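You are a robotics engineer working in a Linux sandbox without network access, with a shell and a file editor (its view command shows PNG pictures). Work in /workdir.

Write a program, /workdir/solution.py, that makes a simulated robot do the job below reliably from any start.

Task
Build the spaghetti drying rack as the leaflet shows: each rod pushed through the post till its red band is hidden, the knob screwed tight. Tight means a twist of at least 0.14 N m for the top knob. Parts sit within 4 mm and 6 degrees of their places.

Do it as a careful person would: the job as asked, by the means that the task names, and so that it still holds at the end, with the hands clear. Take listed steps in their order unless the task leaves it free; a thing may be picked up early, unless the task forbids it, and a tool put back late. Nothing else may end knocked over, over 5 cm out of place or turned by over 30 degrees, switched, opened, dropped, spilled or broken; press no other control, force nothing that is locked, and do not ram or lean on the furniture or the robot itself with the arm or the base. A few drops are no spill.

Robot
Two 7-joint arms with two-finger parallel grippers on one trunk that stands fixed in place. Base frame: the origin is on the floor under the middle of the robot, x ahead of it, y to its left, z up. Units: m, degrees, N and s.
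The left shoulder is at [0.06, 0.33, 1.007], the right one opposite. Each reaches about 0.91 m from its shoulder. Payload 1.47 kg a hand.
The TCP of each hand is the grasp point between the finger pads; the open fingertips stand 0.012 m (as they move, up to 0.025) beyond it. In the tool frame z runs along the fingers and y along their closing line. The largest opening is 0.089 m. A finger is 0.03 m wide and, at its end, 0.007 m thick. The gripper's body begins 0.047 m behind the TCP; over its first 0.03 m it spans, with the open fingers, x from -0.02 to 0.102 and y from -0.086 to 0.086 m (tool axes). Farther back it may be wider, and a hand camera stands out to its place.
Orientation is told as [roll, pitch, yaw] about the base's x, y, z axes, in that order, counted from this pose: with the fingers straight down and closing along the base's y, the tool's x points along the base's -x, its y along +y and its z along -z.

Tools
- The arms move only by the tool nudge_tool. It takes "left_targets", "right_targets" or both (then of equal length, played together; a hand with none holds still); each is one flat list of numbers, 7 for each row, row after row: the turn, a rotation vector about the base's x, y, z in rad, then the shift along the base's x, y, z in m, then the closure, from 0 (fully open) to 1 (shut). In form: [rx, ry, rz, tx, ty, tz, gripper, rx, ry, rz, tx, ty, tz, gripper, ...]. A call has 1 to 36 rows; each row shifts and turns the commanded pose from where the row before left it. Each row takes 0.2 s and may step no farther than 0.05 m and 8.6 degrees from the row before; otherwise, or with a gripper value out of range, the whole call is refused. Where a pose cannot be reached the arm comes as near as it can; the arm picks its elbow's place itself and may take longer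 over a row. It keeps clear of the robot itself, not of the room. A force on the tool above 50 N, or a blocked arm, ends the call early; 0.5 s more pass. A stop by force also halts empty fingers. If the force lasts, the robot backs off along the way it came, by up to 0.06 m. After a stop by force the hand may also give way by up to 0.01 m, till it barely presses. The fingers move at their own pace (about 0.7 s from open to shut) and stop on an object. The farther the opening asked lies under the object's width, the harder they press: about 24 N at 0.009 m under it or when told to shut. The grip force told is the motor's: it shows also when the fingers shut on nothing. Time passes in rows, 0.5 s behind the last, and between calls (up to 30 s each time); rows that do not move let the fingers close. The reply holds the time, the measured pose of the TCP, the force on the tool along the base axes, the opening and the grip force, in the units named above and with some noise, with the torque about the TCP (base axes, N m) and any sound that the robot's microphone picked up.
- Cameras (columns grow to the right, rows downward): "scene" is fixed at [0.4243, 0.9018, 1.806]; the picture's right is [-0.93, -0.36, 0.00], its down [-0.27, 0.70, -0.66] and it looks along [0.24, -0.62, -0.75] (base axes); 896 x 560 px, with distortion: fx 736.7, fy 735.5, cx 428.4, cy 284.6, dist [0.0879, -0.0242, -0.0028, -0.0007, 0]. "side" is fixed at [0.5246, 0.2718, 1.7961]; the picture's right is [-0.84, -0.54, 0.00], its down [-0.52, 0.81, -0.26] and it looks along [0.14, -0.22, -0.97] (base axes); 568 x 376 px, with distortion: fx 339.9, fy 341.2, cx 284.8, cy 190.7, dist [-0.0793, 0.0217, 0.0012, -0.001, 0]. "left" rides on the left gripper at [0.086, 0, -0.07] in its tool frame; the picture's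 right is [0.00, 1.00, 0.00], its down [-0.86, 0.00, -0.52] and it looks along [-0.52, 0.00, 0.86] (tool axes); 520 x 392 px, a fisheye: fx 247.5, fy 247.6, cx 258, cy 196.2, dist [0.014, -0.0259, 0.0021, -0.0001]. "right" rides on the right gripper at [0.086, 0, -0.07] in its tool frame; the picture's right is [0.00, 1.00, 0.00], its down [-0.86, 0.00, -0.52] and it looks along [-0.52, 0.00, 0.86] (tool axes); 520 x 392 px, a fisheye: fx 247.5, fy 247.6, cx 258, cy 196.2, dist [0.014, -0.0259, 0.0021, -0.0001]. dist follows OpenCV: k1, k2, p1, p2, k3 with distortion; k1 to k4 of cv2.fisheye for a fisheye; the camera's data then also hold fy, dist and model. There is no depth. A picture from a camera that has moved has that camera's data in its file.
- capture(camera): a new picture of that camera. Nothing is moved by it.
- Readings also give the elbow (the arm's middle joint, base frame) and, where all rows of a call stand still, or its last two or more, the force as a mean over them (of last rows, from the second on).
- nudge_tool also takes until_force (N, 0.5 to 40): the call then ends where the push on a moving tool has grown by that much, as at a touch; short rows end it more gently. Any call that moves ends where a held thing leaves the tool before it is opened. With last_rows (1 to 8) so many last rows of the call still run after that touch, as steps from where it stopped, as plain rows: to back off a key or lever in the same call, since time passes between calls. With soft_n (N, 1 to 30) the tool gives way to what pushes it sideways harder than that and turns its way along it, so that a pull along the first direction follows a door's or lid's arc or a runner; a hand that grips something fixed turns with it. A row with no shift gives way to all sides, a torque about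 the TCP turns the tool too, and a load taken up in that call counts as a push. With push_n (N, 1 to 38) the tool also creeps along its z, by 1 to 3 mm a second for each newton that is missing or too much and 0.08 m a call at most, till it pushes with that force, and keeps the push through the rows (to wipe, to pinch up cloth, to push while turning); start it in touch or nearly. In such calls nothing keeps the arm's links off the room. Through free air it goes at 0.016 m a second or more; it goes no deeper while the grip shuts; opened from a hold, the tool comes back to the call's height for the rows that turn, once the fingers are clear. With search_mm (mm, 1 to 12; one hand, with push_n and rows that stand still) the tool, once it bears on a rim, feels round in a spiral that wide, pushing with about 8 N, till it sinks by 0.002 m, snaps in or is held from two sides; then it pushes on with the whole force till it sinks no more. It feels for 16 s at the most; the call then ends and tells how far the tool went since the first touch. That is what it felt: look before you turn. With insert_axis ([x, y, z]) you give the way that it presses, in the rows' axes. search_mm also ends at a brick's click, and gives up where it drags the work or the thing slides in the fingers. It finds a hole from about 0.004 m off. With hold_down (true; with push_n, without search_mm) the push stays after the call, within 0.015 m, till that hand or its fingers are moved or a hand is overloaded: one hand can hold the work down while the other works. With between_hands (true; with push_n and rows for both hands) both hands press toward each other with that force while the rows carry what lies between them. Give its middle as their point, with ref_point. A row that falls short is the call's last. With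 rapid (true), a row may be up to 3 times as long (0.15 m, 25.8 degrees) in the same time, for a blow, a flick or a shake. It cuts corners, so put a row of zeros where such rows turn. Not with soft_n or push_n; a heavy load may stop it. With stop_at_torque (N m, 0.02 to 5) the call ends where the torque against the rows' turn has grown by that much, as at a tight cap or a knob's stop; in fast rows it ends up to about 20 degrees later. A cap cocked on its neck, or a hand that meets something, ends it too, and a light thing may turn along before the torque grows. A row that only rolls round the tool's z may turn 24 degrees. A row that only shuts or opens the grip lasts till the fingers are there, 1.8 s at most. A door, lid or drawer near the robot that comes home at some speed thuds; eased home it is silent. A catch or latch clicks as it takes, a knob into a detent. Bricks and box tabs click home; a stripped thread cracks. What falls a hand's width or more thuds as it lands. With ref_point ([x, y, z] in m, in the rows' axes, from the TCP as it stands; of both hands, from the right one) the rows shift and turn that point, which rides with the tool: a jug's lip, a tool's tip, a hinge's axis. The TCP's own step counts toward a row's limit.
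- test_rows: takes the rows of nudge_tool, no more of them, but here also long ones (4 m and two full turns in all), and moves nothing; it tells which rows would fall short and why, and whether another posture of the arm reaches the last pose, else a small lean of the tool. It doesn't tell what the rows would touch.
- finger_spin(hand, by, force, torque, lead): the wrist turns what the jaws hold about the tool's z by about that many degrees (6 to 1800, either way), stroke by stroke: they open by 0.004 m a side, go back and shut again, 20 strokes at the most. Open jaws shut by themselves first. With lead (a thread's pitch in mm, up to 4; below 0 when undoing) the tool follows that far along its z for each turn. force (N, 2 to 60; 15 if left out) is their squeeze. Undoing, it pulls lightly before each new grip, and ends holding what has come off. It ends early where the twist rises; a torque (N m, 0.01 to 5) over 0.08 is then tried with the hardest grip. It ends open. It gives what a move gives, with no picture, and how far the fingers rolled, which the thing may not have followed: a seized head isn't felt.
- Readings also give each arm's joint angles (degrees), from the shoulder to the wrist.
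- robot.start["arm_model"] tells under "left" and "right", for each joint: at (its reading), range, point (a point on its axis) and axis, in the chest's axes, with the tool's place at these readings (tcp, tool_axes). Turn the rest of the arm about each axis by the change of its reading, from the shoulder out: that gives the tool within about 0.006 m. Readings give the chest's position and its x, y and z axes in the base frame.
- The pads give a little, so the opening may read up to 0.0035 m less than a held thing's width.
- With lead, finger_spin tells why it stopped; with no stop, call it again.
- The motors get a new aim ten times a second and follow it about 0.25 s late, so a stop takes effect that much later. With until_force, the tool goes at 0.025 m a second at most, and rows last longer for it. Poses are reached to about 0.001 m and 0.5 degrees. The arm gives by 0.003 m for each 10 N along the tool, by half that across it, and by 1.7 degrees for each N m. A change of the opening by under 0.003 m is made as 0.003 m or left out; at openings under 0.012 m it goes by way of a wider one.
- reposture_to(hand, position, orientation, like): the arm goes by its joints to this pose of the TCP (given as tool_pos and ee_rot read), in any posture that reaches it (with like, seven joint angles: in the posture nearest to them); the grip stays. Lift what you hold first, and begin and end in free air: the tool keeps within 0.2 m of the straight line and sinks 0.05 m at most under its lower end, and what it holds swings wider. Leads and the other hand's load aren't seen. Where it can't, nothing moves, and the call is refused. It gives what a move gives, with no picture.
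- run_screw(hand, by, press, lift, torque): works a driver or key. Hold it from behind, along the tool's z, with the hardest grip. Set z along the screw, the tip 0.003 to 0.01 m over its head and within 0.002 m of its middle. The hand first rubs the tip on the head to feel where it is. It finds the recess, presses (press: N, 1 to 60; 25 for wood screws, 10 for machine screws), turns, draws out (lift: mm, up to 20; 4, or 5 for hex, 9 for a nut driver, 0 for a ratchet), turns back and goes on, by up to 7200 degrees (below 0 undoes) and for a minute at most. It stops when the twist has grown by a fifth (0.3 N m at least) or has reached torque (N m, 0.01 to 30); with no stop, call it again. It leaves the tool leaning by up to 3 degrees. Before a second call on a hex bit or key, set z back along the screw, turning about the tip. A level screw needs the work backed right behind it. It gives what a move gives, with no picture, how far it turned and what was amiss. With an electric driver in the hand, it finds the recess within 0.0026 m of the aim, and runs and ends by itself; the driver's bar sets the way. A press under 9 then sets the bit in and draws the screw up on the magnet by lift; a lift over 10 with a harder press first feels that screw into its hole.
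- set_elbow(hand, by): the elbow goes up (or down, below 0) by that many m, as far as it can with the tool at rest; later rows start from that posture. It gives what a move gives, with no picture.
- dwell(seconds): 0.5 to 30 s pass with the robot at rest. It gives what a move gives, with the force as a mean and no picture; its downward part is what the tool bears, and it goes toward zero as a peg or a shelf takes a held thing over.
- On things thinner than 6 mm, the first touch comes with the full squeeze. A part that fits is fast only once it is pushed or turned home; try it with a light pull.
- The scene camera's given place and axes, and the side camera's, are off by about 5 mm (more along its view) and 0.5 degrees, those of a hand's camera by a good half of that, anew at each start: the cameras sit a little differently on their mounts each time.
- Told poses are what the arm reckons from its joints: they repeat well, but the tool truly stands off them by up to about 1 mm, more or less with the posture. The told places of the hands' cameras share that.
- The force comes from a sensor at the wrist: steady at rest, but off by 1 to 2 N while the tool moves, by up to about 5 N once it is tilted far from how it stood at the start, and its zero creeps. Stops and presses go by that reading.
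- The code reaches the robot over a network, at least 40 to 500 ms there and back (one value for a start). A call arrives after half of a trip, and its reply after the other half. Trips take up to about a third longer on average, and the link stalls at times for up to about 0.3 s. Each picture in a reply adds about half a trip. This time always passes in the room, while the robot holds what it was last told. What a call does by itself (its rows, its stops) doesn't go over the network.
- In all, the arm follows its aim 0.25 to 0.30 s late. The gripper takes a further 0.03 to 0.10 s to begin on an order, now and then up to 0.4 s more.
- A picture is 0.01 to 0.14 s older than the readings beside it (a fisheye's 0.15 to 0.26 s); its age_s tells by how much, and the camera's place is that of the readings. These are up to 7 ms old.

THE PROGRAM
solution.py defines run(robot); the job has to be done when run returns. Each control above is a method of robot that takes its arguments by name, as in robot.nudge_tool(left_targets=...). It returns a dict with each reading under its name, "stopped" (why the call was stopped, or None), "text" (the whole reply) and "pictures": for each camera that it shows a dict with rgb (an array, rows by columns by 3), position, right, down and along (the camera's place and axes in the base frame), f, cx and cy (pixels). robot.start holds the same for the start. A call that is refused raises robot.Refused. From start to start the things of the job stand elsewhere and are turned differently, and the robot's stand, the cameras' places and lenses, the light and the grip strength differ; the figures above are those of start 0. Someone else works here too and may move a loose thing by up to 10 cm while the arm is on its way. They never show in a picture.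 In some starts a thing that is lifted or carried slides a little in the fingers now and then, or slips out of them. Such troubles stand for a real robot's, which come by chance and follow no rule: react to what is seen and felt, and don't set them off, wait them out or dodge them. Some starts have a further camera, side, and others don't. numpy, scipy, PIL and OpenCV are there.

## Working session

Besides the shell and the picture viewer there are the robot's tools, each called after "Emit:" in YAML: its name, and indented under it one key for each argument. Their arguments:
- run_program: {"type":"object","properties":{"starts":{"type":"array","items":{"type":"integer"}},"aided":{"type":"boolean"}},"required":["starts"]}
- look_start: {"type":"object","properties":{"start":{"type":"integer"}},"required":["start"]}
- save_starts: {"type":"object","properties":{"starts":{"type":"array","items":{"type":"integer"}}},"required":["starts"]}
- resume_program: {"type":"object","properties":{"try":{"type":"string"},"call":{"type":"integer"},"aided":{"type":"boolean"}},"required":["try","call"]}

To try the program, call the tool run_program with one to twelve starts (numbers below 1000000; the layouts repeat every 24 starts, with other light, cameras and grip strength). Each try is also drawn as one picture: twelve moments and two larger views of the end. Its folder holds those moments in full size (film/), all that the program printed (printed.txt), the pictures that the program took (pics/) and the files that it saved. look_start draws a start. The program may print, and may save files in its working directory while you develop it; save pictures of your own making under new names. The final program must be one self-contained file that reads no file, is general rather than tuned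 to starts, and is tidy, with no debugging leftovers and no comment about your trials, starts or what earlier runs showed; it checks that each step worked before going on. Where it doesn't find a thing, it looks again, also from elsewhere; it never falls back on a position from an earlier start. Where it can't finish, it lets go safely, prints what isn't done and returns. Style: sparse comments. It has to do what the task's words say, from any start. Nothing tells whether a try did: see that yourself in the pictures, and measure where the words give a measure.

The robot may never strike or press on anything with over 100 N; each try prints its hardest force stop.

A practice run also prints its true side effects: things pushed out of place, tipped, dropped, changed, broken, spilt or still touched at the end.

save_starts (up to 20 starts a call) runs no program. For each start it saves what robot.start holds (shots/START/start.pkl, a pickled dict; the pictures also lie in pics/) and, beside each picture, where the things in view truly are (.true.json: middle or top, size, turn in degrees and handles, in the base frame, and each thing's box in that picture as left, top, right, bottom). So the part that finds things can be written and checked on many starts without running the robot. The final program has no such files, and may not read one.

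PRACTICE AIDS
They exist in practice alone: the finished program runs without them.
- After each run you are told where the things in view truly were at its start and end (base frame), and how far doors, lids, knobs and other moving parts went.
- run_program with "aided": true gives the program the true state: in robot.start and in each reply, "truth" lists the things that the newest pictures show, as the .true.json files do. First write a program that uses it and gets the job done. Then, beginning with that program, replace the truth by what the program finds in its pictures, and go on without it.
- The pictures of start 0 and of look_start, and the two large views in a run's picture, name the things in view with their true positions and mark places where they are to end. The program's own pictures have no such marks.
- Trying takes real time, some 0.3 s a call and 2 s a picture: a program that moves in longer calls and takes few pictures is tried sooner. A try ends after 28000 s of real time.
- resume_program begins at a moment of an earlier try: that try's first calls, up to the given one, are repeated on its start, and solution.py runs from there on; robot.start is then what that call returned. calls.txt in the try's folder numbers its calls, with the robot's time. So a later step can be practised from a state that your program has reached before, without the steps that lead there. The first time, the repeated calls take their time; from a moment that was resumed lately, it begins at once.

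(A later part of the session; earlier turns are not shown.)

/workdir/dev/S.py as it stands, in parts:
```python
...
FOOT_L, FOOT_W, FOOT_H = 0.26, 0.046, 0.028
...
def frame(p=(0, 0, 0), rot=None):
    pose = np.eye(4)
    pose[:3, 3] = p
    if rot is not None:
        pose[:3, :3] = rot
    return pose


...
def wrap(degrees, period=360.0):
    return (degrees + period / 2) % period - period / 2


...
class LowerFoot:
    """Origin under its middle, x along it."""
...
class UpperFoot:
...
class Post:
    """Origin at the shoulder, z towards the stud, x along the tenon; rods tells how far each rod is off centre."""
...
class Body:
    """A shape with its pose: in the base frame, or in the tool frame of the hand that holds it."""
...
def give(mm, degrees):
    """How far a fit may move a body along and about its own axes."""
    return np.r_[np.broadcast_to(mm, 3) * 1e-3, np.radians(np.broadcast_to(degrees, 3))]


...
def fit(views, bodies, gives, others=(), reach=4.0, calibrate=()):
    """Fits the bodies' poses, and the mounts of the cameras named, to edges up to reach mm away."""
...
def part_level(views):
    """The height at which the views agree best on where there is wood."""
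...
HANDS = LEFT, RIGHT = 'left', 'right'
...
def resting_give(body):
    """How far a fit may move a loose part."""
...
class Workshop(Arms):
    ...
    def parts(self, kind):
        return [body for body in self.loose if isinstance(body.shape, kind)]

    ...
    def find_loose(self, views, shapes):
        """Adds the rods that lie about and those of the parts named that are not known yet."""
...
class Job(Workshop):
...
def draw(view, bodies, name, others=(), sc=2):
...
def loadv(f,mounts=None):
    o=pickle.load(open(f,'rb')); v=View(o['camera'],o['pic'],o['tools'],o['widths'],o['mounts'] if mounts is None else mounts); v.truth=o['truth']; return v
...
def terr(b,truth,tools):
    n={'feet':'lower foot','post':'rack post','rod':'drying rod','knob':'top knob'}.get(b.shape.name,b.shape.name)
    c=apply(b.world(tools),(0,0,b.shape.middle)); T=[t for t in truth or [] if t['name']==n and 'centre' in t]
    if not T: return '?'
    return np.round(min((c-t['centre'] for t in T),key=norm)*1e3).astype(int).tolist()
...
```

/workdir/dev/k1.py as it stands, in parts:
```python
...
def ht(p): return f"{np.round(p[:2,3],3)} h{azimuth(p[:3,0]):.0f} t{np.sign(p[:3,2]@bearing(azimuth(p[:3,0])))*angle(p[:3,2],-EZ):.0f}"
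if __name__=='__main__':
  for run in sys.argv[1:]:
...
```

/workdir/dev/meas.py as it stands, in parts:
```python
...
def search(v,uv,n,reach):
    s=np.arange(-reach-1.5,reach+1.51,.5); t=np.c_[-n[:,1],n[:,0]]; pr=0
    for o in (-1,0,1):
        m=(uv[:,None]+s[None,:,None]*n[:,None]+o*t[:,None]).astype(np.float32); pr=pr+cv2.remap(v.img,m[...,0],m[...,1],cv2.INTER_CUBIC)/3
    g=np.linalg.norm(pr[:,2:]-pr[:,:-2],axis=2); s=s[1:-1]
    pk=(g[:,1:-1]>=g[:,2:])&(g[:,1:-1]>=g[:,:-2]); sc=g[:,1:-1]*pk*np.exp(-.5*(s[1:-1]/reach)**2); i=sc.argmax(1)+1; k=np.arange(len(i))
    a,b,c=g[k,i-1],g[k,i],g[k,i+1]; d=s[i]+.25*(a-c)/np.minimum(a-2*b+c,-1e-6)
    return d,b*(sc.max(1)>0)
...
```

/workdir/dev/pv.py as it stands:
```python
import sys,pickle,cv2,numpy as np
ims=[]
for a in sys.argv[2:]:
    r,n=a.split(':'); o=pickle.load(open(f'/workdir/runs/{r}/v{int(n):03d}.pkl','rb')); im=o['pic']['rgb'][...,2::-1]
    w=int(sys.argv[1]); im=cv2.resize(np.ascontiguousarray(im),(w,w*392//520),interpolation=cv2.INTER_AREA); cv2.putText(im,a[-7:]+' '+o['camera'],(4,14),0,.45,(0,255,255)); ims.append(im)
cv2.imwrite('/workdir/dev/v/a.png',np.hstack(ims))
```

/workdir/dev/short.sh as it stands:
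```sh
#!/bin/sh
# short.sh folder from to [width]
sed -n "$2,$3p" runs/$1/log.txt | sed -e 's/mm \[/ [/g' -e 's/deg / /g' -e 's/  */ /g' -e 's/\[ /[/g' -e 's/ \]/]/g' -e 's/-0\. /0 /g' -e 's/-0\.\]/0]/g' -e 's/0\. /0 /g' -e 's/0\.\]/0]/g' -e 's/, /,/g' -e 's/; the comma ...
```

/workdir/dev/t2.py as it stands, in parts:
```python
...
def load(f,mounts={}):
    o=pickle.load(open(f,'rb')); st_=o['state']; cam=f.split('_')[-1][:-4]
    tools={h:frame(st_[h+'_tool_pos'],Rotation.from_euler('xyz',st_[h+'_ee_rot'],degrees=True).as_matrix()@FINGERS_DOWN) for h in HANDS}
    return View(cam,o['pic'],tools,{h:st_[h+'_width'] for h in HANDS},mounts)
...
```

```bash
cd /workdir; sh dev/short.sh 027_start105 86 112 150; sh dev/short.sh 027_start117 156 166 150; sh dev/short.sh 027_start114 88 94 150; python3 dev/pv.py 520 027_start110:162 027_start110:163
```

```text
STEP rod 3 360.1 call 181
 v57 rack 0.97 [0 0 0] [0 0 0] err [0,1,-1]; 0.82 [0 -0.1 0] [0 0 -0.4] err [0,1,-1]; tilt 0.5
 spin -17 lift 0.005 -> -11; hand 68
 v58 rack 0.96 [0 0 0] [0 0 0] err [0,1,-1]; 0.78 [-0.1 0 0] [0 0 0.1] err [1,1,-2]; tilt 0.6
 spin -6 lift 0.005 -> -5; hand 63
 v59 refit rod 0.96 [1.4 -0.3 -0.3] [0 -0.3 0] err [0,1,0]
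 v60 refit rod 0.96 [-0.2 -0.3 -0.1] [0 0 0] err [0,1,-1]
 feel right 30 went 27.5 True F[1.7 -2.4 1.]
 v61 hold rod 0.94 moved [-0.2 -0.2 -0.3] [-0.5 -1. 0.3] err [-1,1,0] w0.0115
 [call 196 nudge_tool t382.3] ['right hand out of reach,approached as far as the arm can: row 9 (row 9: joint 5,7 at its end (1 is at the shoulder); s
Trouble with rod 3: the right hand did not arrive (out of reach).
 feel right 87 went 40.0 True F[0.2 -2.2 1.]
 feel right 60 went 60.6 False F[0.2 -2. 0.2]
 feel left 60 went 59.7 False F[0.2 0.3 -0.3]
 v64 rack 0.94 [-0.1 0.3 0.2] [0 0 0] err [0,2,0]; 0.86 [0.4 0.3 -0.1] [0.2 -0.4 0] err [0,1,-2]; tilt 0.2
 band 0
 v66 survey [('fee',0.94,[0,2,0]),('pos',0.86,[0,1,-2]),('kno',0.87,[1,1,0])] rods 7
STEP rod 3 427.4 call 215
 v67 rack 0.95 [-0.4 -0.4 0] [0 0 0] err [0,2,0]; 0.83 [-0.4 -0.2 -0.1] [-0.1 -0.1 -0.7] err [0,1,-2]; tilt 0.1
 v68 rack 0.97 [0.7 0.1 0] [0 0 0] err [0,1,0]; 0.86 [0.5 -0.1 0.5] [-0.1 0 0.3] err [1,1,-1]; tilt 0.1
 v69 refit rod 0.95 [0.1 -0.2 -0.1] [0 0 0] err [-1,1,0]
 v70 refit rod 0.95 [0 -0.6 -0.2] [-0.1 0 0] err [-1,1,-1]
 feel right 30 went 26.0 True F[0.5 -2.3 1.]
 feel right 4 went 0.5 True F[0.7 -2.1 0.6]
Trouble with rod 3: the fingers met something above the rod.
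 feel right 60 went 60.7 False F[0.3 -2.2 0.1]
 feel left 60 went 60.1 False F[0 0.3 -0.4]
STEP rod 6 603.9 call 318
 v92 rack 0.99 [-0.5 -1.3 0] [0 0 -0.2] err [1,-1,-1]; 0.83 [-0.1 -0.8 -0.6] [0.2 0 -0.2] err [1,-1,-1]; tilt 0.2
 v93 rack 0.97 [-0.1 -0.2 0] [0 0 -0.2] err [0,-1,-1]; 0.88 [0 0 0] [0 0 0.4] err [0,-1,-2]; tilt 0.1
 spin -32 lift 0.0 -> -20; hand 84
 v94 refit rod 0.96 [0.4 0.4 0.1] [0.1 -0.1 0] err [1,1,0]
 v95 refit rod 0.96 [0 0.3 0] [0 0 0] err [1,1,0]
 feel right 30 went 28.6 True F[0.9 -0.1 0.8]
 v96 hold rod 0.79 moved [-0.2 -0.6 -0.4] [0 -0.2 0.1] err [1,1,0] w0.0116
 [call 336 nudge_tool t630.2] ['right hand out of reach,approached as far as the arm can: row 11 (row 11: joint 5,7 at its end (1 is at the shoulder);
Trouble with rod 6: the right hand did not arrive (out of reach).
 feel right 88 went 39.5 True F[0.1 0.3 0.9]
 v67 rack 0.95 [-0.3 -0.1 0] [0 0 -0.1] err [0,1,0]; 0.78 [-0.4 -0.7 -0.3] [-0.2 -0.5 0.9] err [1,1,-1]; tilt 0.2
 v68 refit rod 0.97 [0.6 -0.6 -1.2] [0 -0.2 0] err [0,0,0]
 v69 refit rod 0.97 [-0.1 -0.1 0] [0 -0.1 0] err [0,0,0]
 feel right 30 went 28.2 True F[1.6 0.1 1.1]
 v70 hold rod 0.97 moved [-0.1 -0.7 -0.2] [-0.4 -0.7 0.3] err [0,1,0] w0.0115
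 [call 223 nudge_tool t482.4] ['right hand out of reach,approached as far as the arm can: row 11 (row 11: joint 5,7 at its end (1 is at the shoulder);
Trouble with rod 2: the right hand did not arrive (out of reach).
```

View /workdir/dev/v/a.png

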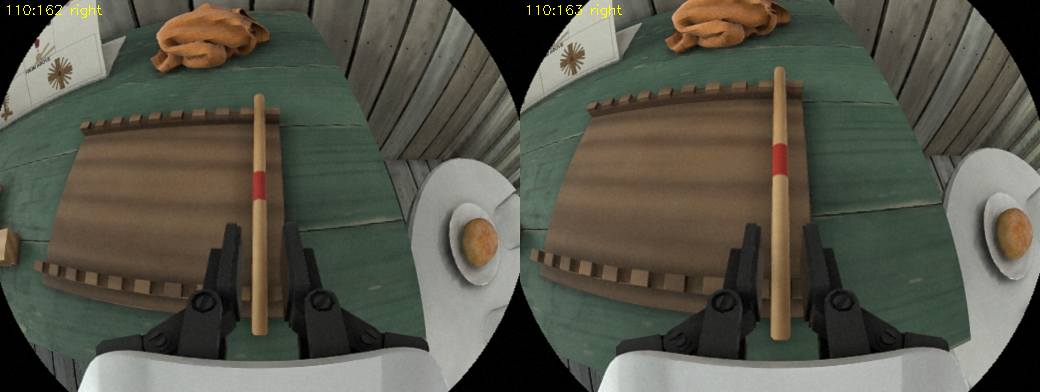

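```bash
cd /workdir/dev; cat > c1.py <<'E'
from S import *
import sys
def calib(run,show=False):
    m={c:np.zeros(6) for c in ('left','right','scene')}
    V=[loadv(f'../runs/{run}/v{i:03d}.pkl',m) for i in range(1,10)]
    T=[t for v in V for t in v.truth]
    class R: pass
    J=Job.__new__(Job); J.loose=[]; J.built=[]; J.mounts=m
    views,scene=V[:2],V[2]
    def rep(t): print(t,*[f"{h} {np.round(m[h][:3]*1e3,1)} {np.round(np.degrees(m[h][3:]),2)}" for h in HANDS],[(b.shape.name[:3],round(b.score,2),terr(b,T,None)) for b in J.loose if b.shape.name!='rod'],'rods',len(J.parts(Rod)),np.round([b.score for b in J.parts(Rod)],1),np.abs([terr(b,T,None) for b in J.parts(Rod)]).max(0))
    J.table=part_level(views+[scene])-FOOT_H; print('table',J.table)
    J.find_loose(views,[LowerFoot(),UpperFoot(),Post()]); rep('found')
    views=views+V[3:]
    for reach in (10,4):
        fit(views,J.loose,[3*resting_give(b) for b in J.loose],reach=reach,calibrate=HANDS); rep(f'fit{reach}')
    J.loose=[]; J.find_loose(views,[LowerFoot(),UpperFoot(),Post()]); rep('again')
    for reach in (3,3,3):
        fit(views,J.loose,[resting_give(b) for b in J.loose],reach=reach,calibrate=HANDS); rep('fit')
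    if show: cv2.imwrite('v/a.png',np.hstack([draw(v,J.loose,None,sc=1) for v in V[3:6]]))
    return J,V
if __name__=='__main__': calib(sys.argv[1],True)
E
python3 c1.py 027_start98
```

```text
table 0.7320000000000001
found left [0. 0. 0.] [0. 0. 0.] right [0. 0. 0.] [0. 0. 0.] [('low', 0.93, [-2, 0, 5]), ('upp', 0.9, [-1, -2, 5]), ('pos', 0.53, [2, 19, -7])] rods 12 [0.9 0.9 0.9 0.9 0.9 0.9 0.9 0.9 0.9 0.9 0.9 0.9] [14 38 15]
fit10 left [-5.6 -1.3  0.8] [-0.13  1.19  0.74] right [1.3 0.2 8.1] [-0.1  -0.14  0.32] [('low', 0.77, [0, -2, 0]), ('upp', 0.68, [1, 0, 0]), ('pos', 0.56, [1, 1, -2])] rods 12 [0.9 0.9 0.9 0.8 0.9 0.9 0.7 0.8 0.8 0.9 0.4 0.9] [ 4 19 15]
fit4 left [-4.7 -0.7 -1.1] [-0.08  1.01  0.69] right [1.2 0.2 8.2] [-0.1  -0.14  0.37] [('low', 0.77, [0, -2, 0]), ('upp', 0.67, [1, 0, 1]), ('pos', 0.63, [0, 0, 2])] rods 12 [0.9 0.9 0.9 0.8 0.9 0.9 0.7 0.8 0.8 0.9 0.4 0.9] [ 4 18 12]
again left [-4.7 -0.7 -1.1] [-0.08  1.01  0.69] right [1.2 0.2 8.2] [-0.1  -0.14  0.37] [('low', 0.76, [-1, -4, 1]), ('upp', 0.67, [1, 0, 1]), ('pos', 0.63, [0, 0, 2])] rods 10 [1.  1.  1.  1.  1.  1.  1.  1.  1.  0.8] [ 4 60 15]
fit left [-4.8 -0.9 -0.8] [-0.11  1.01  0.62] right [1.2 0.2 8.1] [-0.1  -0.12  0.32] [('low', 0.77, [-1, -4, 1]), ('upp', 0.67, [1, 0, 1]), ('pos', 0.64, [0, 0, 2])] rods 10 [0.9 0.9 0.8 0.9 0.8 0.8 0.8 0.9 0.7 0.2] [ 3 60 15]
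fit left [-4.7 -1.  -0.8] [-0.12  1.01  0.6 ] right [1.2 0.2 8.1] [-0.1  -0.13  0.33] [('low', 0.78, [-1, -4, 1]), ('upp', 0.68, [1, 0, 1]), ('pos', 0.64, [0, 0, 2])] rods 10 [0.9 0.9 0.8 0.9 0.8 0.8 0.8 0.9 0.7 0.2] [ 2 60 15]
fit left [-4.7 -0.9 -0.7] [-0.11  1.01  0.58] right [1.2 0.2 8.1] [-0.1  -0.13  0.34] [('low', 0.78, [-1, -4, 1]), ('upp', 0.68, [1, 0, 1]), ('pos', 0.64, [0, 0, 2])] rods 10 [0.9 0.9 0.8 0.9 0.8 0.8 0.8 0.9 0.7 0.2] [ 2 61 15]
```

View /workdir/dev/v/a.png

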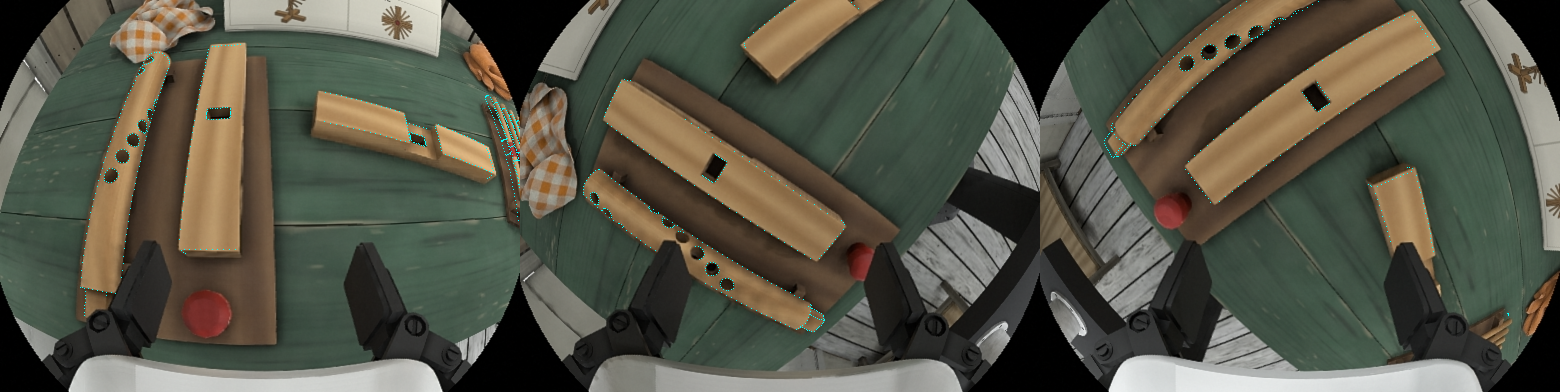

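```bash
cd /workdir/dev; cat > c2.py <<'E'
from c1 import *
J,V=calib(sys.argv[1]); T={t['name']:t for v in V[:1] for t in v.truth if 'centre' in t}
for i,v in enumerate(V):
    print(i+1,v.camera,[(t['name'][:5],t['centre'],t['yaw']) for t in v.truth if 'centre' in t and t['name'] in('lower foot','upper foot','rack post')], pickle.load(open(f'../runs/{sys.argv[1]}/v{i+1:03d}.pkl','rb'))['pic'].get('age_s'))
B=[b for b in J.loose if b.shape.name!='rod']
for b,n in zip(B,[{'post':'rack post'}.get(b.shape.name,b.shape.name) for b in B]):
    b.pose=frame(T[n]['centre']-b.middle+(np.array([-.001,0,0]) if n=='rack post' else 0))@b.pose
for i,v in enumerate(V):
    if v.camera=='left':
        v.mounts={'left':np.zeros(6)}; C=[Body(b.shape,b.pose) for b in B]
        for r in (10,5,3): fit([v],C,[give(.5,(.3,.3,.3) if c.shape.name!='post' else (.3,.3,5)) for c in C],reach=r,calibrate=('left',))
        m=v.mounts['left']; print(i+1,np.round(m[:3]*1e3,1),np.round(np.degrees(m[3:]),2),[round(c.score,2) for c in C])
E
python3 c2.py 027_start98 | tail -13; sed -n 1,32p ../runs/027_start98/calls.txt | tr '\n' ';'
```

```text
1 left [('lower', [0.719, 0.102, 0.754], -101.0), ('upper', [0.722, 0.329, 0.762], 1.0), ('rack ', [0.689, 0.425, 0.766], -89.0)] 0.175
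2 right [('lower', [0.719, 0.102, 0.754], -101.0), ('upper', [0.722, 0.329, 0.762], 1.0), ('rack ', [0.689, 0.425, 0.766], -89.0)] 0.22
3 scene [('lower', [0.719, 0.102, 0.754], -101.0), ('upper', [0.722, 0.329, 0.762], 1.0), ('rack ', [0.689, 0.425, 0.766], -89.0)] 0.09
4 left [('lower', [0.719, 0.102, 0.754], -101.0), ('upper', [0.722, 0.329, 0.762], 1.0), ('rack ', [0.689, 0.425, 0.766], -89.0)] 0.199
5 left [('lower', [0.719, 0.102, 0.754], -101.0), ('upper', [0.722, 0.329, 0.762], 1.0), ('rack ', [0.689, 0.425, 0.766], -89.0)] 0.2
6 left [('lower', [0.719, 0.102, 0.754], -101.0), ('upper', [0.722, 0.329, 0.762], 1.0), ('rack ', [0.689, 0.425, 0.766], -89.0)] 0.173
7 right [('lower', [0.719, 0.102, 0.754], -101.0), ('upper', [0.722, 0.329, 0.762], 1.0), ('rack ', [0.689, 0.425, 0.766], -89.0)] 0.241
8 right [('lower', [0.719, 0.102, 0.754], -101.0), ('upper', [0.722, 0.329, 0.762], 1.0), ('rack ', [0.689, 0.425, 0.766], -89.0)] 0.242
9 right [('lower', [0.719, 0.102, 0.754], -101.0), ('upper', [0.722, 0.329, 0.762], 1.0), ('rack ', [0.689, 0.425, 0.766], -89.0)] 0.216
1 [-1.9 -1.1  1.9] [-0.18 -0.03  0.05] [0.97, 0.93, 0.89]
4 [-0.7 -1.6  1.4] [-0.37 -0.06  0.03] [0.96, 0.97, 0.93]
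5 [-0.8 -1.2  1.5] [-0.23  0.12  0.19] [0.55, 0.96, 0.91]
6 [ 1.2 -1.6  1.2] [-0.24 -0.68 -0.08] [0.97, 0.98, 0.92]
1 3.1 s reposture_to;2 7.3 s reposture_to;3 7.4 s capture;4 7.5 s capture;5 7.6 s capture;6 16.2 s test_rows;7 19.5 s nudge_tool;8 19.6 s capture;9 19.7 s test_rows;10 23.1 s nudge_tool;11 23.2 s capture;12 23.4 s test_rows;13 28.4 s nudge_tool;14 28.4 s capture;15 28.6 s test_rows;16 32.2 s nudge_tool;17 32.3 s test_rows;18 36.0 s nudge_tool;19 36.1 s capture;20 36.2 s test_rows;21 39.7 s nudge_tool;22 39.7 s capture;23 39.9 s test_rows;24 44.9 s nudge_tool;25 45.0 s capture;26 45.1 s test_rows;27 48.1 s nudge_tool;28 50.8 s nudge_tool;29 51.6 s reposture_to;30 51.7 s test_rows;31 54.1 s nudge_tool;32 84.2 s test_rows;
```

```bash
cd /workdir; sh dev/short.sh 027_start103 247 260 170; sh dev/short.sh 027_start96 224 236 170; sh dev/short.sh 027_start114 290 294 170; sh dev/short.sh 027_start114 10 18 170; sh dev/short.sh 027_start114 112 125 170; grep -h "spin" runs/027_*/log.txt | grep -v finger | awk '{print $2,$4,$6}' | tr -d ';' | tr '\n' '|' | cut -c1-2600
```

```text
 feel right 121 went 44.9 True F[-1.5 0.8 0]
 feel right 76 went 5.6 True F[-1.7 1. -0.3]
 feel right 72 went 9.3 True F[-2. 0.8 -0.5]
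 feel right 63 went 6.8 True F[-2.4 0.9 -0.1]
 v137 hold rod 0.87 moved [-1.4 0.4 -0.9] [0 -0.5 0] err [0,1,-2] w0.012
 v137 rack 0.13 [0 0 0] [0 0 0] err [-9,-31,-1]; 0.29 [0 0 0] [0 0 0] err [-8,-39,-2]; tilt 0.3
Trouble with rod 9: the rack is not where it was.
 feel right 89 went 41.8 True F[-0.8 0.8 0.5]
 repose right True [-99,-28,52,80,-124,-85,137] [-128,45,153,116,-31,65,18]
 feel left 60 went 59.6 False F[0 -0.7 0.6]
 v140 rack 0.25 [0 0 0] [0 0 0] err [-9,-31,-1]; 0.20 [0 0 0] [0 0 0] err [-8,-31,-1]; tilt 0.3
 v140 rack 0.92 [-0.1 0.3 -0.2] [0 0 0.1] err [-1,0,-1]; 0.82 [-0.2 0 0.8] [-0.1 0 -2.1] err [-1,0,-1]; tilt 0.1
 band 0
 v142 survey [('fee',0.92,[-1,0,-1]),('pos',0.82,[-1,0,-1]),('kno',0.87,[-1,0,0])] rods 1
 feel right 119 went 18.3 True F[-0.8 1. -1.1]
 feel right 101 went 8.3 True F[0.6 1.1 1.9]
 feel right 94 went 5.9 True F[-0.3 2.4 -1.]
 feel right 88 went 10.2 True F[0 1.2 -0.2]
 v129 hold rod 0.94 moved [-0.4 0.1 -0.2] [0.2 -0.2 -0.1] err [1,1,-1] w0.0116
 v129 rack 0.31 [0 0 0] [0 0 0] err [-1,-6,-1]; 0.27 [0 0 0] [0 0 0] err [-4,-14,-3]; tilt 0.3
Trouble with rod 8: the rack is not where it was.
 feel right 87 went 40.4 True F[-1.6 0 -1.2]
 feel right 60 went 60.0 False F[-0.9 -0.1 -1.2]
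 feel left 60 went 59.5 False F[0.1 0.2 0.3]
 v132 rack 0.93 [4.4 5.8 -0.2] [0 0 -6.4] err [1,0,-1]; 0.79 [3.8 2.7 0.6] [-0.7 0.4 -1.7] err [1,-2,-1]; tilt 0.6
 band 0
 v134 survey [('fee',0.93,[1,0,-1]),('pos',0.79,[1,-2,-1]),('kno',0.88,[0,0,0]),('rod',0.24,[410,-92,-107])] rods 3
 feel right 94 went 12.1 True F[1. 0.5 1.7]
 feel right 82 went 45.0 True F[0.9 0.2 1.2]
 v185 hold rod 0.96 moved [-0.2 -0.1 -0.2] [0.2 0.6 -0.1] err [-1,1,1] w0.0115
 v185 rack 0.39 [0 0 0] [0 0 0] err [-5,-17,0]; 0.29 [0 0 0] [0 0 0] err [-4,-19,-2]; tilt 0.5
Trouble with rod 8: the rack is not where it was.
 v12 refit knob 0.91 [0.3 1.7 -0.7] [2.5 0.2 0] err [2,0,2]
 v13 refit knob 0.92 [0 0.1 0.4] [0 0.5 0] err [2,0,2]
 feel left 30 went 30.3 False F[-0.4 0.5 -0.4]
 v14 hold knob 0.90 moved [-2. -0.8 2.7] [-1.2 -1. 0.5] err [1,0,-1] w0.0371
 v15 hold knob 0.85 moved [0 0.5 -0.5] [0 -0.1 -0.1] err [0,1,-1] w0.0371
 feel left 14 went 9.9 True F[-0.7 -0.4 1.3]
 knob_at 0.28 mid [0.545 0.226 0.776] axis [-0.03 -1. -0.03]
Trouble with the lower foot: the knob is not where it was.
 repose left True [115,10,-137,76,-152,-74,151] [33,-41,-21,117,-17,60,4]
 [call 264 nudge_tool t575.8] ['right hand out of reach,approached as far as the arm can: row 11 (row 11: joint 5,7 at its end (1 is at the shoulder); short by 0.001 m an
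Trouble with rod 2: the right hand did not arrive (out of reach).
 feel right 87 went 40.0 True F[0.5 0 1.3]
 feel right 60 went 60.3 False F[0.2 -0.1 0.9]
 feel left 60 went 59.6 False F[-0.6 -0.1 -0.1]
 v85 rack 0.92 [0.4 0.3 0] [0 0 0.2] err [1,1,0]; 0.87 [0.8 0.4 -3.5] [0.3 -0.2 0.3] err [1,0,-1]; tilt 0.0
 band 0
 v91 survey [('fee',0.92,[1,1,0]),('pos',0.87,[1,0,-1]),('kno',0.8,[0,0,1]),('rod',0.22,[289,157,-7])] rods 9
STEP rod 2 646.2 call 293
 v92 rack 0.95 [-0.1 -0.3 0] [0 0 0] err [1,1,0]; 0.79 [-0.5 -0.4 -0.3] [-0.1 0 -1.3] err [1,0,-1]; tilt 0.1
 v93 rack 0.94 [-0.3 0.3 0] [0 0 0] err [1,1,0]; 0.79 [-0.4 0.1 0] [-0.1 0 0.2] err [1,1,-1]; tilt 0.2
 v94 refit rod 0.08 [1.2 -0.8 -1.] [0 -0.4 0] err [287,158,-8]
Trouble with rod 2: the rod is not where it was.
 feel left 60 went 59.9 False F[-0.9 -0.2 0.2]
-56 0.0 -10|-56 0.005 -47|-16 0.005 -14|5 0.005 5|-21 0.005 -19|-32 0.005 -28|5 0.005 4|-21 0.005 -21|-30 0.005 -25|-18 0.005 -15|-32 0.005 -25|-27 0.005 -22|-16 0.005 -5|-11 0.005 -9|-56 0.0 -47|-26 0.0 -20|-20 0.0 -19|-31 0.0 -26|-18 0.0 -15|-33 0.0 -20|-34 0.0 -22|-31 0.0 -23|-29 0.0 -24|6 0.0 5|-21 0.0 -22|-56 0.0 -21|-52 0.005 -26|-26 0.005 -15|-24 0.005 -15|-17 0.005 -12|-17 0.005 -11|-6 0.005 -5|-20 0.005 -10|-18 0.005 -10|-19 0.005 -9|-18 0.005 -8|-22 0.005 -13|-16 0.005 -7|-20 0.005 -12|-16 0.005 -11|-24 0.005 -14|-22 0.005 -11|-19 0.005 -13|-56 0.0 -33|-40 0.0 -26|-7 0.0 -6|-29 0.0 -22|-20 0.0 -12|-16 0.0 -13|-16 0.0 -7|-17 0.0 -10|-19 0.0 -10|-16 0.0 -5|-22 0.0 -15|-15 0.0 -6|-20 0.0 -15|-14 0.0 -7|-26 0.0 -19|-19 0.0 -14|-13 0.0 -12|8 0.0 7|-56 0.0 -30|-43 0.0 -26|-11 0.0 -6|-24 0.0 -14|-18 0.0 -13|-18 0.0 -10|-16 0.0 -11|-16 0.0 -9|-7 0.0 -5|-22 0.0 -12|-18 0.0 -7|-21 0.0 -13|-16 0.0 -7|-20 0.0 -11|-17 0.0 -7|-28 0.0 -9|-11 0.0 -13|-17 0.0 -9|-16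 0.0 -11|-56 0.0 -17|-56 0.005 -21|-36 0.005 -29|-19 0.005 -15|-15 0.005 -12|6 0.005 5|-17 0.005 -12|-13 0.005 -11|6 0.005 4|-17 0.005 -13|-23 0.005 -15|-16 0.005 -11|-16 0.005 -9|-7 0.005 -6|-27 0.005 -18|-28 0.005 -16|-6 0.005 -6|-23 0.005 -23|7 0.005 6|-56 0.0 -27|-46 0.0 -16|-30 0.0 -16|-6 0.0 -6|-20 0.0 -19|-28 0.0 -27|6 0.0 4|-18 0.0 -15|-29 0.0 -20|-21 0.0 -17|-32 0.0 -26|-25 0.0 -18|-18 0.0 -16|-56 0.0 -35|-39 0.0 -29|-32 0.0 -26|-18 0.0 -14|-32 0.0 -20|-13 0.0 -8|-16 0.0 -12|-32 0.0 -20|-24 0.0 -23|-28 0.0 -18|-24 0.0 -24|8 0.0 7|-56 0.0 -34|-39 0.0 -28|-33 0.0 -33|8 0.0 7|-20 0.0 -20|-28 0.0 -20|-21 0.0 -20|-28 0.0 -28|8 0.0 7|-20 0.0 -10|-10 0.0 -10|-28 0.0 -27|7 0.0 3|-17 0.0 -16|-56 0.0 -33|-40 0.0 -29|-32 0.0 -22|-22 0.0 -17|-13 0.0 -9|-16 0.0 -10|-6 0.0 -5|-29 0.0 -17|-25 0.0 -18|-15 0.0 -7|-19 0.0 -13|-14 0.0 -7|-26 0.0 -9|-9 0.0 -6|-25 0.0 -25|8 0.0 7|
```

```bash
cd /workdir/dev; for r in 027_start96 027_start103 027_start114 027_start119 024_start73 024_start77 024_start85 024_start91; do python3 c1.py $r | sed -n '6p' | sed -e 's/left.*right//' | cut -c40-220; done
```

```text
1] [('upp', 0.94, [1, 0, -1]), ('low', 0.91, [1, 0, -1]), ('pos', 0.82, [-1, 0, 0])] rods 9 [0.9 0.9 0.9 0.9 0.9 0.9 0.9 0.9 0.9] [1 1 1]
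8] [('upp', 0.96, [-1, 0, -1]), ('low', 0.95, [-1, 0, -1]), ('pos', 0.89, [-3, 0, -1])] rods 9 [0.9 0.9 0.9 0.9 0.9 0.9 0.9 0.9 0.9] [1 1 0]
9] [('low', 0.92, [1, 1, 0]), ('upp', 0.91, [1, 0, 0]), ('pos', 0.83, [-1, 0, 0])] rods 9 [0.9 0.9 0.9 0.9 0.9 0.9 0.9 0.9 0.9] [1 1 1]
4] [('low', 0.94, [0, 1, -1]), ('upp', 0.94, [1, 0, -1]), ('pos', 0.84, [-1, 0, 0])] rods 9 [0.9 0.9 0.9 0.9 0.9 0.9 0.9 0.9 0.9] [2 1 1]
9] [('upp', 0.88, [1, -2, 0]), ('low', 0.86, [1, -1, 0]), ('pos', 0.76, [0, -2, -1])] rods 9 [0.9 0.9 0.9 0.8 0.9 0.9 0.8 0.9 0.8] [1 2 2]
3] [('upp', 0.92, [2, 1, 0]), ('low', 0.88, [1, 1, 0]), ('pos', 0.83, [0, 1, 1])] rods 9 [0.9 0.9 0.9 0.9 0.9 0.9 0.9 0.9 0.9] [1 1 2]
3] [('low', 0.9, [0, -1, -2]), ('upp', 0.89, [0, 0, -1]), ('pos', 0.83, [-2, 0, 0])] rods 9 [0.9 0.9 0.9 0.9 0.9 0.9 0.9 0.9 0.9] [3 1 1]
[('upp', 0.94, [-1, 0, -1]), ('low', 0.92, [-1, 0, -2]), ('pos', 0.85, [-2, 0, -1])] rods 9 [0.9 0.9 0.9 0.9 0.9 0.9 0.9 0.9 0.9] [2 1 1]
```

```bash
cd /workdir/dev; cat > j1.py <<'E'
from S import *
import glob,re,sys
for d in sorted(glob.glob('../runs/027_*')+glob.glob('../runs/024_*')):
    L=open(d+'/log.txt').read().split('\n'); k=None; out=[]
    for i,l in enumerate(L):
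        m=re.match(r'STEP rod (\d)',l)
        if m: k=int(m.group(1))
        if l.startswith('  feel right 16 ') and ' rack ' in L[i-1] and k:
            n=int(re.search(r'v(\d+)',L[i-1]).group(1)); v=loadv(f'{d}/v{n:03d}.pkl'); T=[t for t in v.truth if 'centre' in t]
            p=[t for t in T if t['name']=='rack post']; r=[t for t in T if t['name']=='drying rod' and abs(t['centre'][2]-.845-.021*k)<.006]
            if not p or not r: continue
            mis=wrap(r[0]['yaw']-(p[0]['yaw']-100+20*k),180); j=0; nn=i
            while not L[nn].startswith(('STEP','Trouble')) and nn<len(L)-1 and 'band' not in L[nn]:
                j+=L[nn].startswith('  feel right') and 'True' in L[nn]; nn+=1
            out.append(f"{k}:{mis:+.0f}/{r[0].get('tilt',90)-90:+.0f}"+'*'*j)
    print(d[-11:],*out)
E
python3 j1.py
```

```text
024_start72 1:+0/-81 2:+1/-81 3:+1/-81 4:+1/-79 5:+1/-80 5:+2/-80 6:+1/-79 7:+0/-78*** 7:+1/-78 8:+0/-79 8:+1/-79
024_start73 1:+0/+33 2:+1/-80 3:+2/-80 4:+1/-81 4:+1/-80 5:+2/-78 6:+1/-79 6:+2/-79 7:+2/-79 8:+1/-79 9:+0/-12
024_start77 1:-1/-82 2:+0/-81 3:+1/-80 4:+1/-78 4:+2/-78 5:+1/-79 6:+0/-79 7:+1/-79 7:+1/-79 8:+0/-79 9:+1/-78*
024_start79 1:+0/-81 2:+0/-81 2:+0/-81 3:+1/-79 4:+1/-79 4:+1/-79 5:+0/-79 6:+1/-79 7:+1/-79 8:+1/-79 9:+0/-79
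024_start80 1:+0/-79 2:+0/-79 2:+1/-79 3:+1/-79 3:+1/-79 4:+1/-79 4:+1/-79 5:+1/-78 6:+0/-79 7:+1/-79 8:+1/-78 9:+0/-79 9:+0/-79
024_start82 1:-1/-80 2:+0/-79 3:+0/-79 4:+0/-78 4:+0/-79 5:+0/-79 5:+1/-78 6:+0/-78 7:-1/-78 8:+0/-79 9:+1/-79 9:+0/-79
024_start85 1:+0/-81 2:+0/-81 3:+2/-80 4:+1/-80 5:+1/-79 6:+1/-79 7:+1/-78 8:+1/-79 9:+1/-79
024_start87 1:+0/-81 1:-1/-81 2:+0/-81 3:+0/-79 3:+0/-79 4:+1/-78 5:+1/-78 5:+1/-78 6:+0/-78 7:+0/-78
024_start89 1:+0/-82 2:-1/-81 3:+1/-79 4:+0/-78 4:+1/-78 5:+0/-78 5:+1/-79 6:+1/-79 6:+1/-79 7:+0/-79 8:+0/-79*** 8:+0/-78 9:+0/-79 9:+1/-79
024_start90
024_start91 1:+0/-82 1:+1/-81 2:+1/-81 3:+1/-80 4:+1/-79 4:+1/-79 5:+1/-79 5:+1/-78 6:+1/-79 7:+1/-79 7:+1/-79 8:+1/-78 8:+1/-78 9:+0/-78
024_start92
27_start103 1:+0/-82 2:+0/-82 3:+0/-81 4:+1/-80 5:+0/-79 6:+1/-79 7:+0/-79 8:+1/-78 8:+1/-79 9:+5/-79******** 9:+2/-79**** 9:+0/-80 9:+0/-79
27_start104 1:+0/-82 1:+0/-81 2:+0/-81 2:+0/-81 3:+2/-80 4:+1/-79 5:+0/-79 6:+1/-78 6:+1/-78 7:+2/-79 7:+2/-79 8:+0/-79 9:+0/-79 9:+0/-79
27_start105 1:-1/-81 2:+1/-80 2:+1/-80 3:+1/-78 4:+1/-79 5:+1/-79 6:+1/-79 6:+2/-79 7:+1/-79 8:+1/-78 9:-1/-78 9:-1/-78
27_start110 1:+0/-81 2:+1/-88 3:+0/-79 3:+0/-79 4:+1/-79 5:+1/-79 6:+1/-78 7:+1/-79 8:+1/-78
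27_start113 1:+0/-79 2:+0/-79 3:+1/-79 4:+1/-78 5:+0/-79 6:+0/-79 6:+1/-79 7:+1/-79 7:+1/-79 8:+0/-79 9:+1/-79 9:+1/-79
27_start114 1:+0/-82 2:+1/-79 2:+1/-79 3:+1/-79 3:+1/-79 4:+1/-79 5:+0/-79 6:+1/-78 7:+1/-78 8:+5/-79**** 8:+0/-78 9:+0/-79
27_start116 1:+0/-81 2:+0/-81 3:+1/-81 4:+0/-79 4:+0/-79 5:+0/-79 6:+1/-79 6:+1/-79 7:+1/-79 8:+1/-79 9:+0/-79
27_start117 1:+0/-81 1:+0/-81 2:+1/-81 2:+1/-81 3:+1/-81 4:+1/-70 4:+1/-70 5:+1/-81 5:+2/-81 6:+0/-78 7:+1/-78 7:+2/-78 8:+8/-79**** 8:+1/-31 8:+1/-31 9:+0/-79
27_start119 1:+0/-82 2:+0/-81 3:+1/-81 4:+1/-81 5:+1/-78 6:+1/-79 7:+0/-78 8:+0/-78 9:-1/-79
027_start96 1:+0/-82 1:+1/-81 2:+1/-82 3:+1/-79 3:+2/-79 4:+1/-79 5:+1/-80 6:+1/-79 7:+1/-78 8:+7/-79**** 8:+1/-79 9:-1/-79
027_start98
027_start99
```

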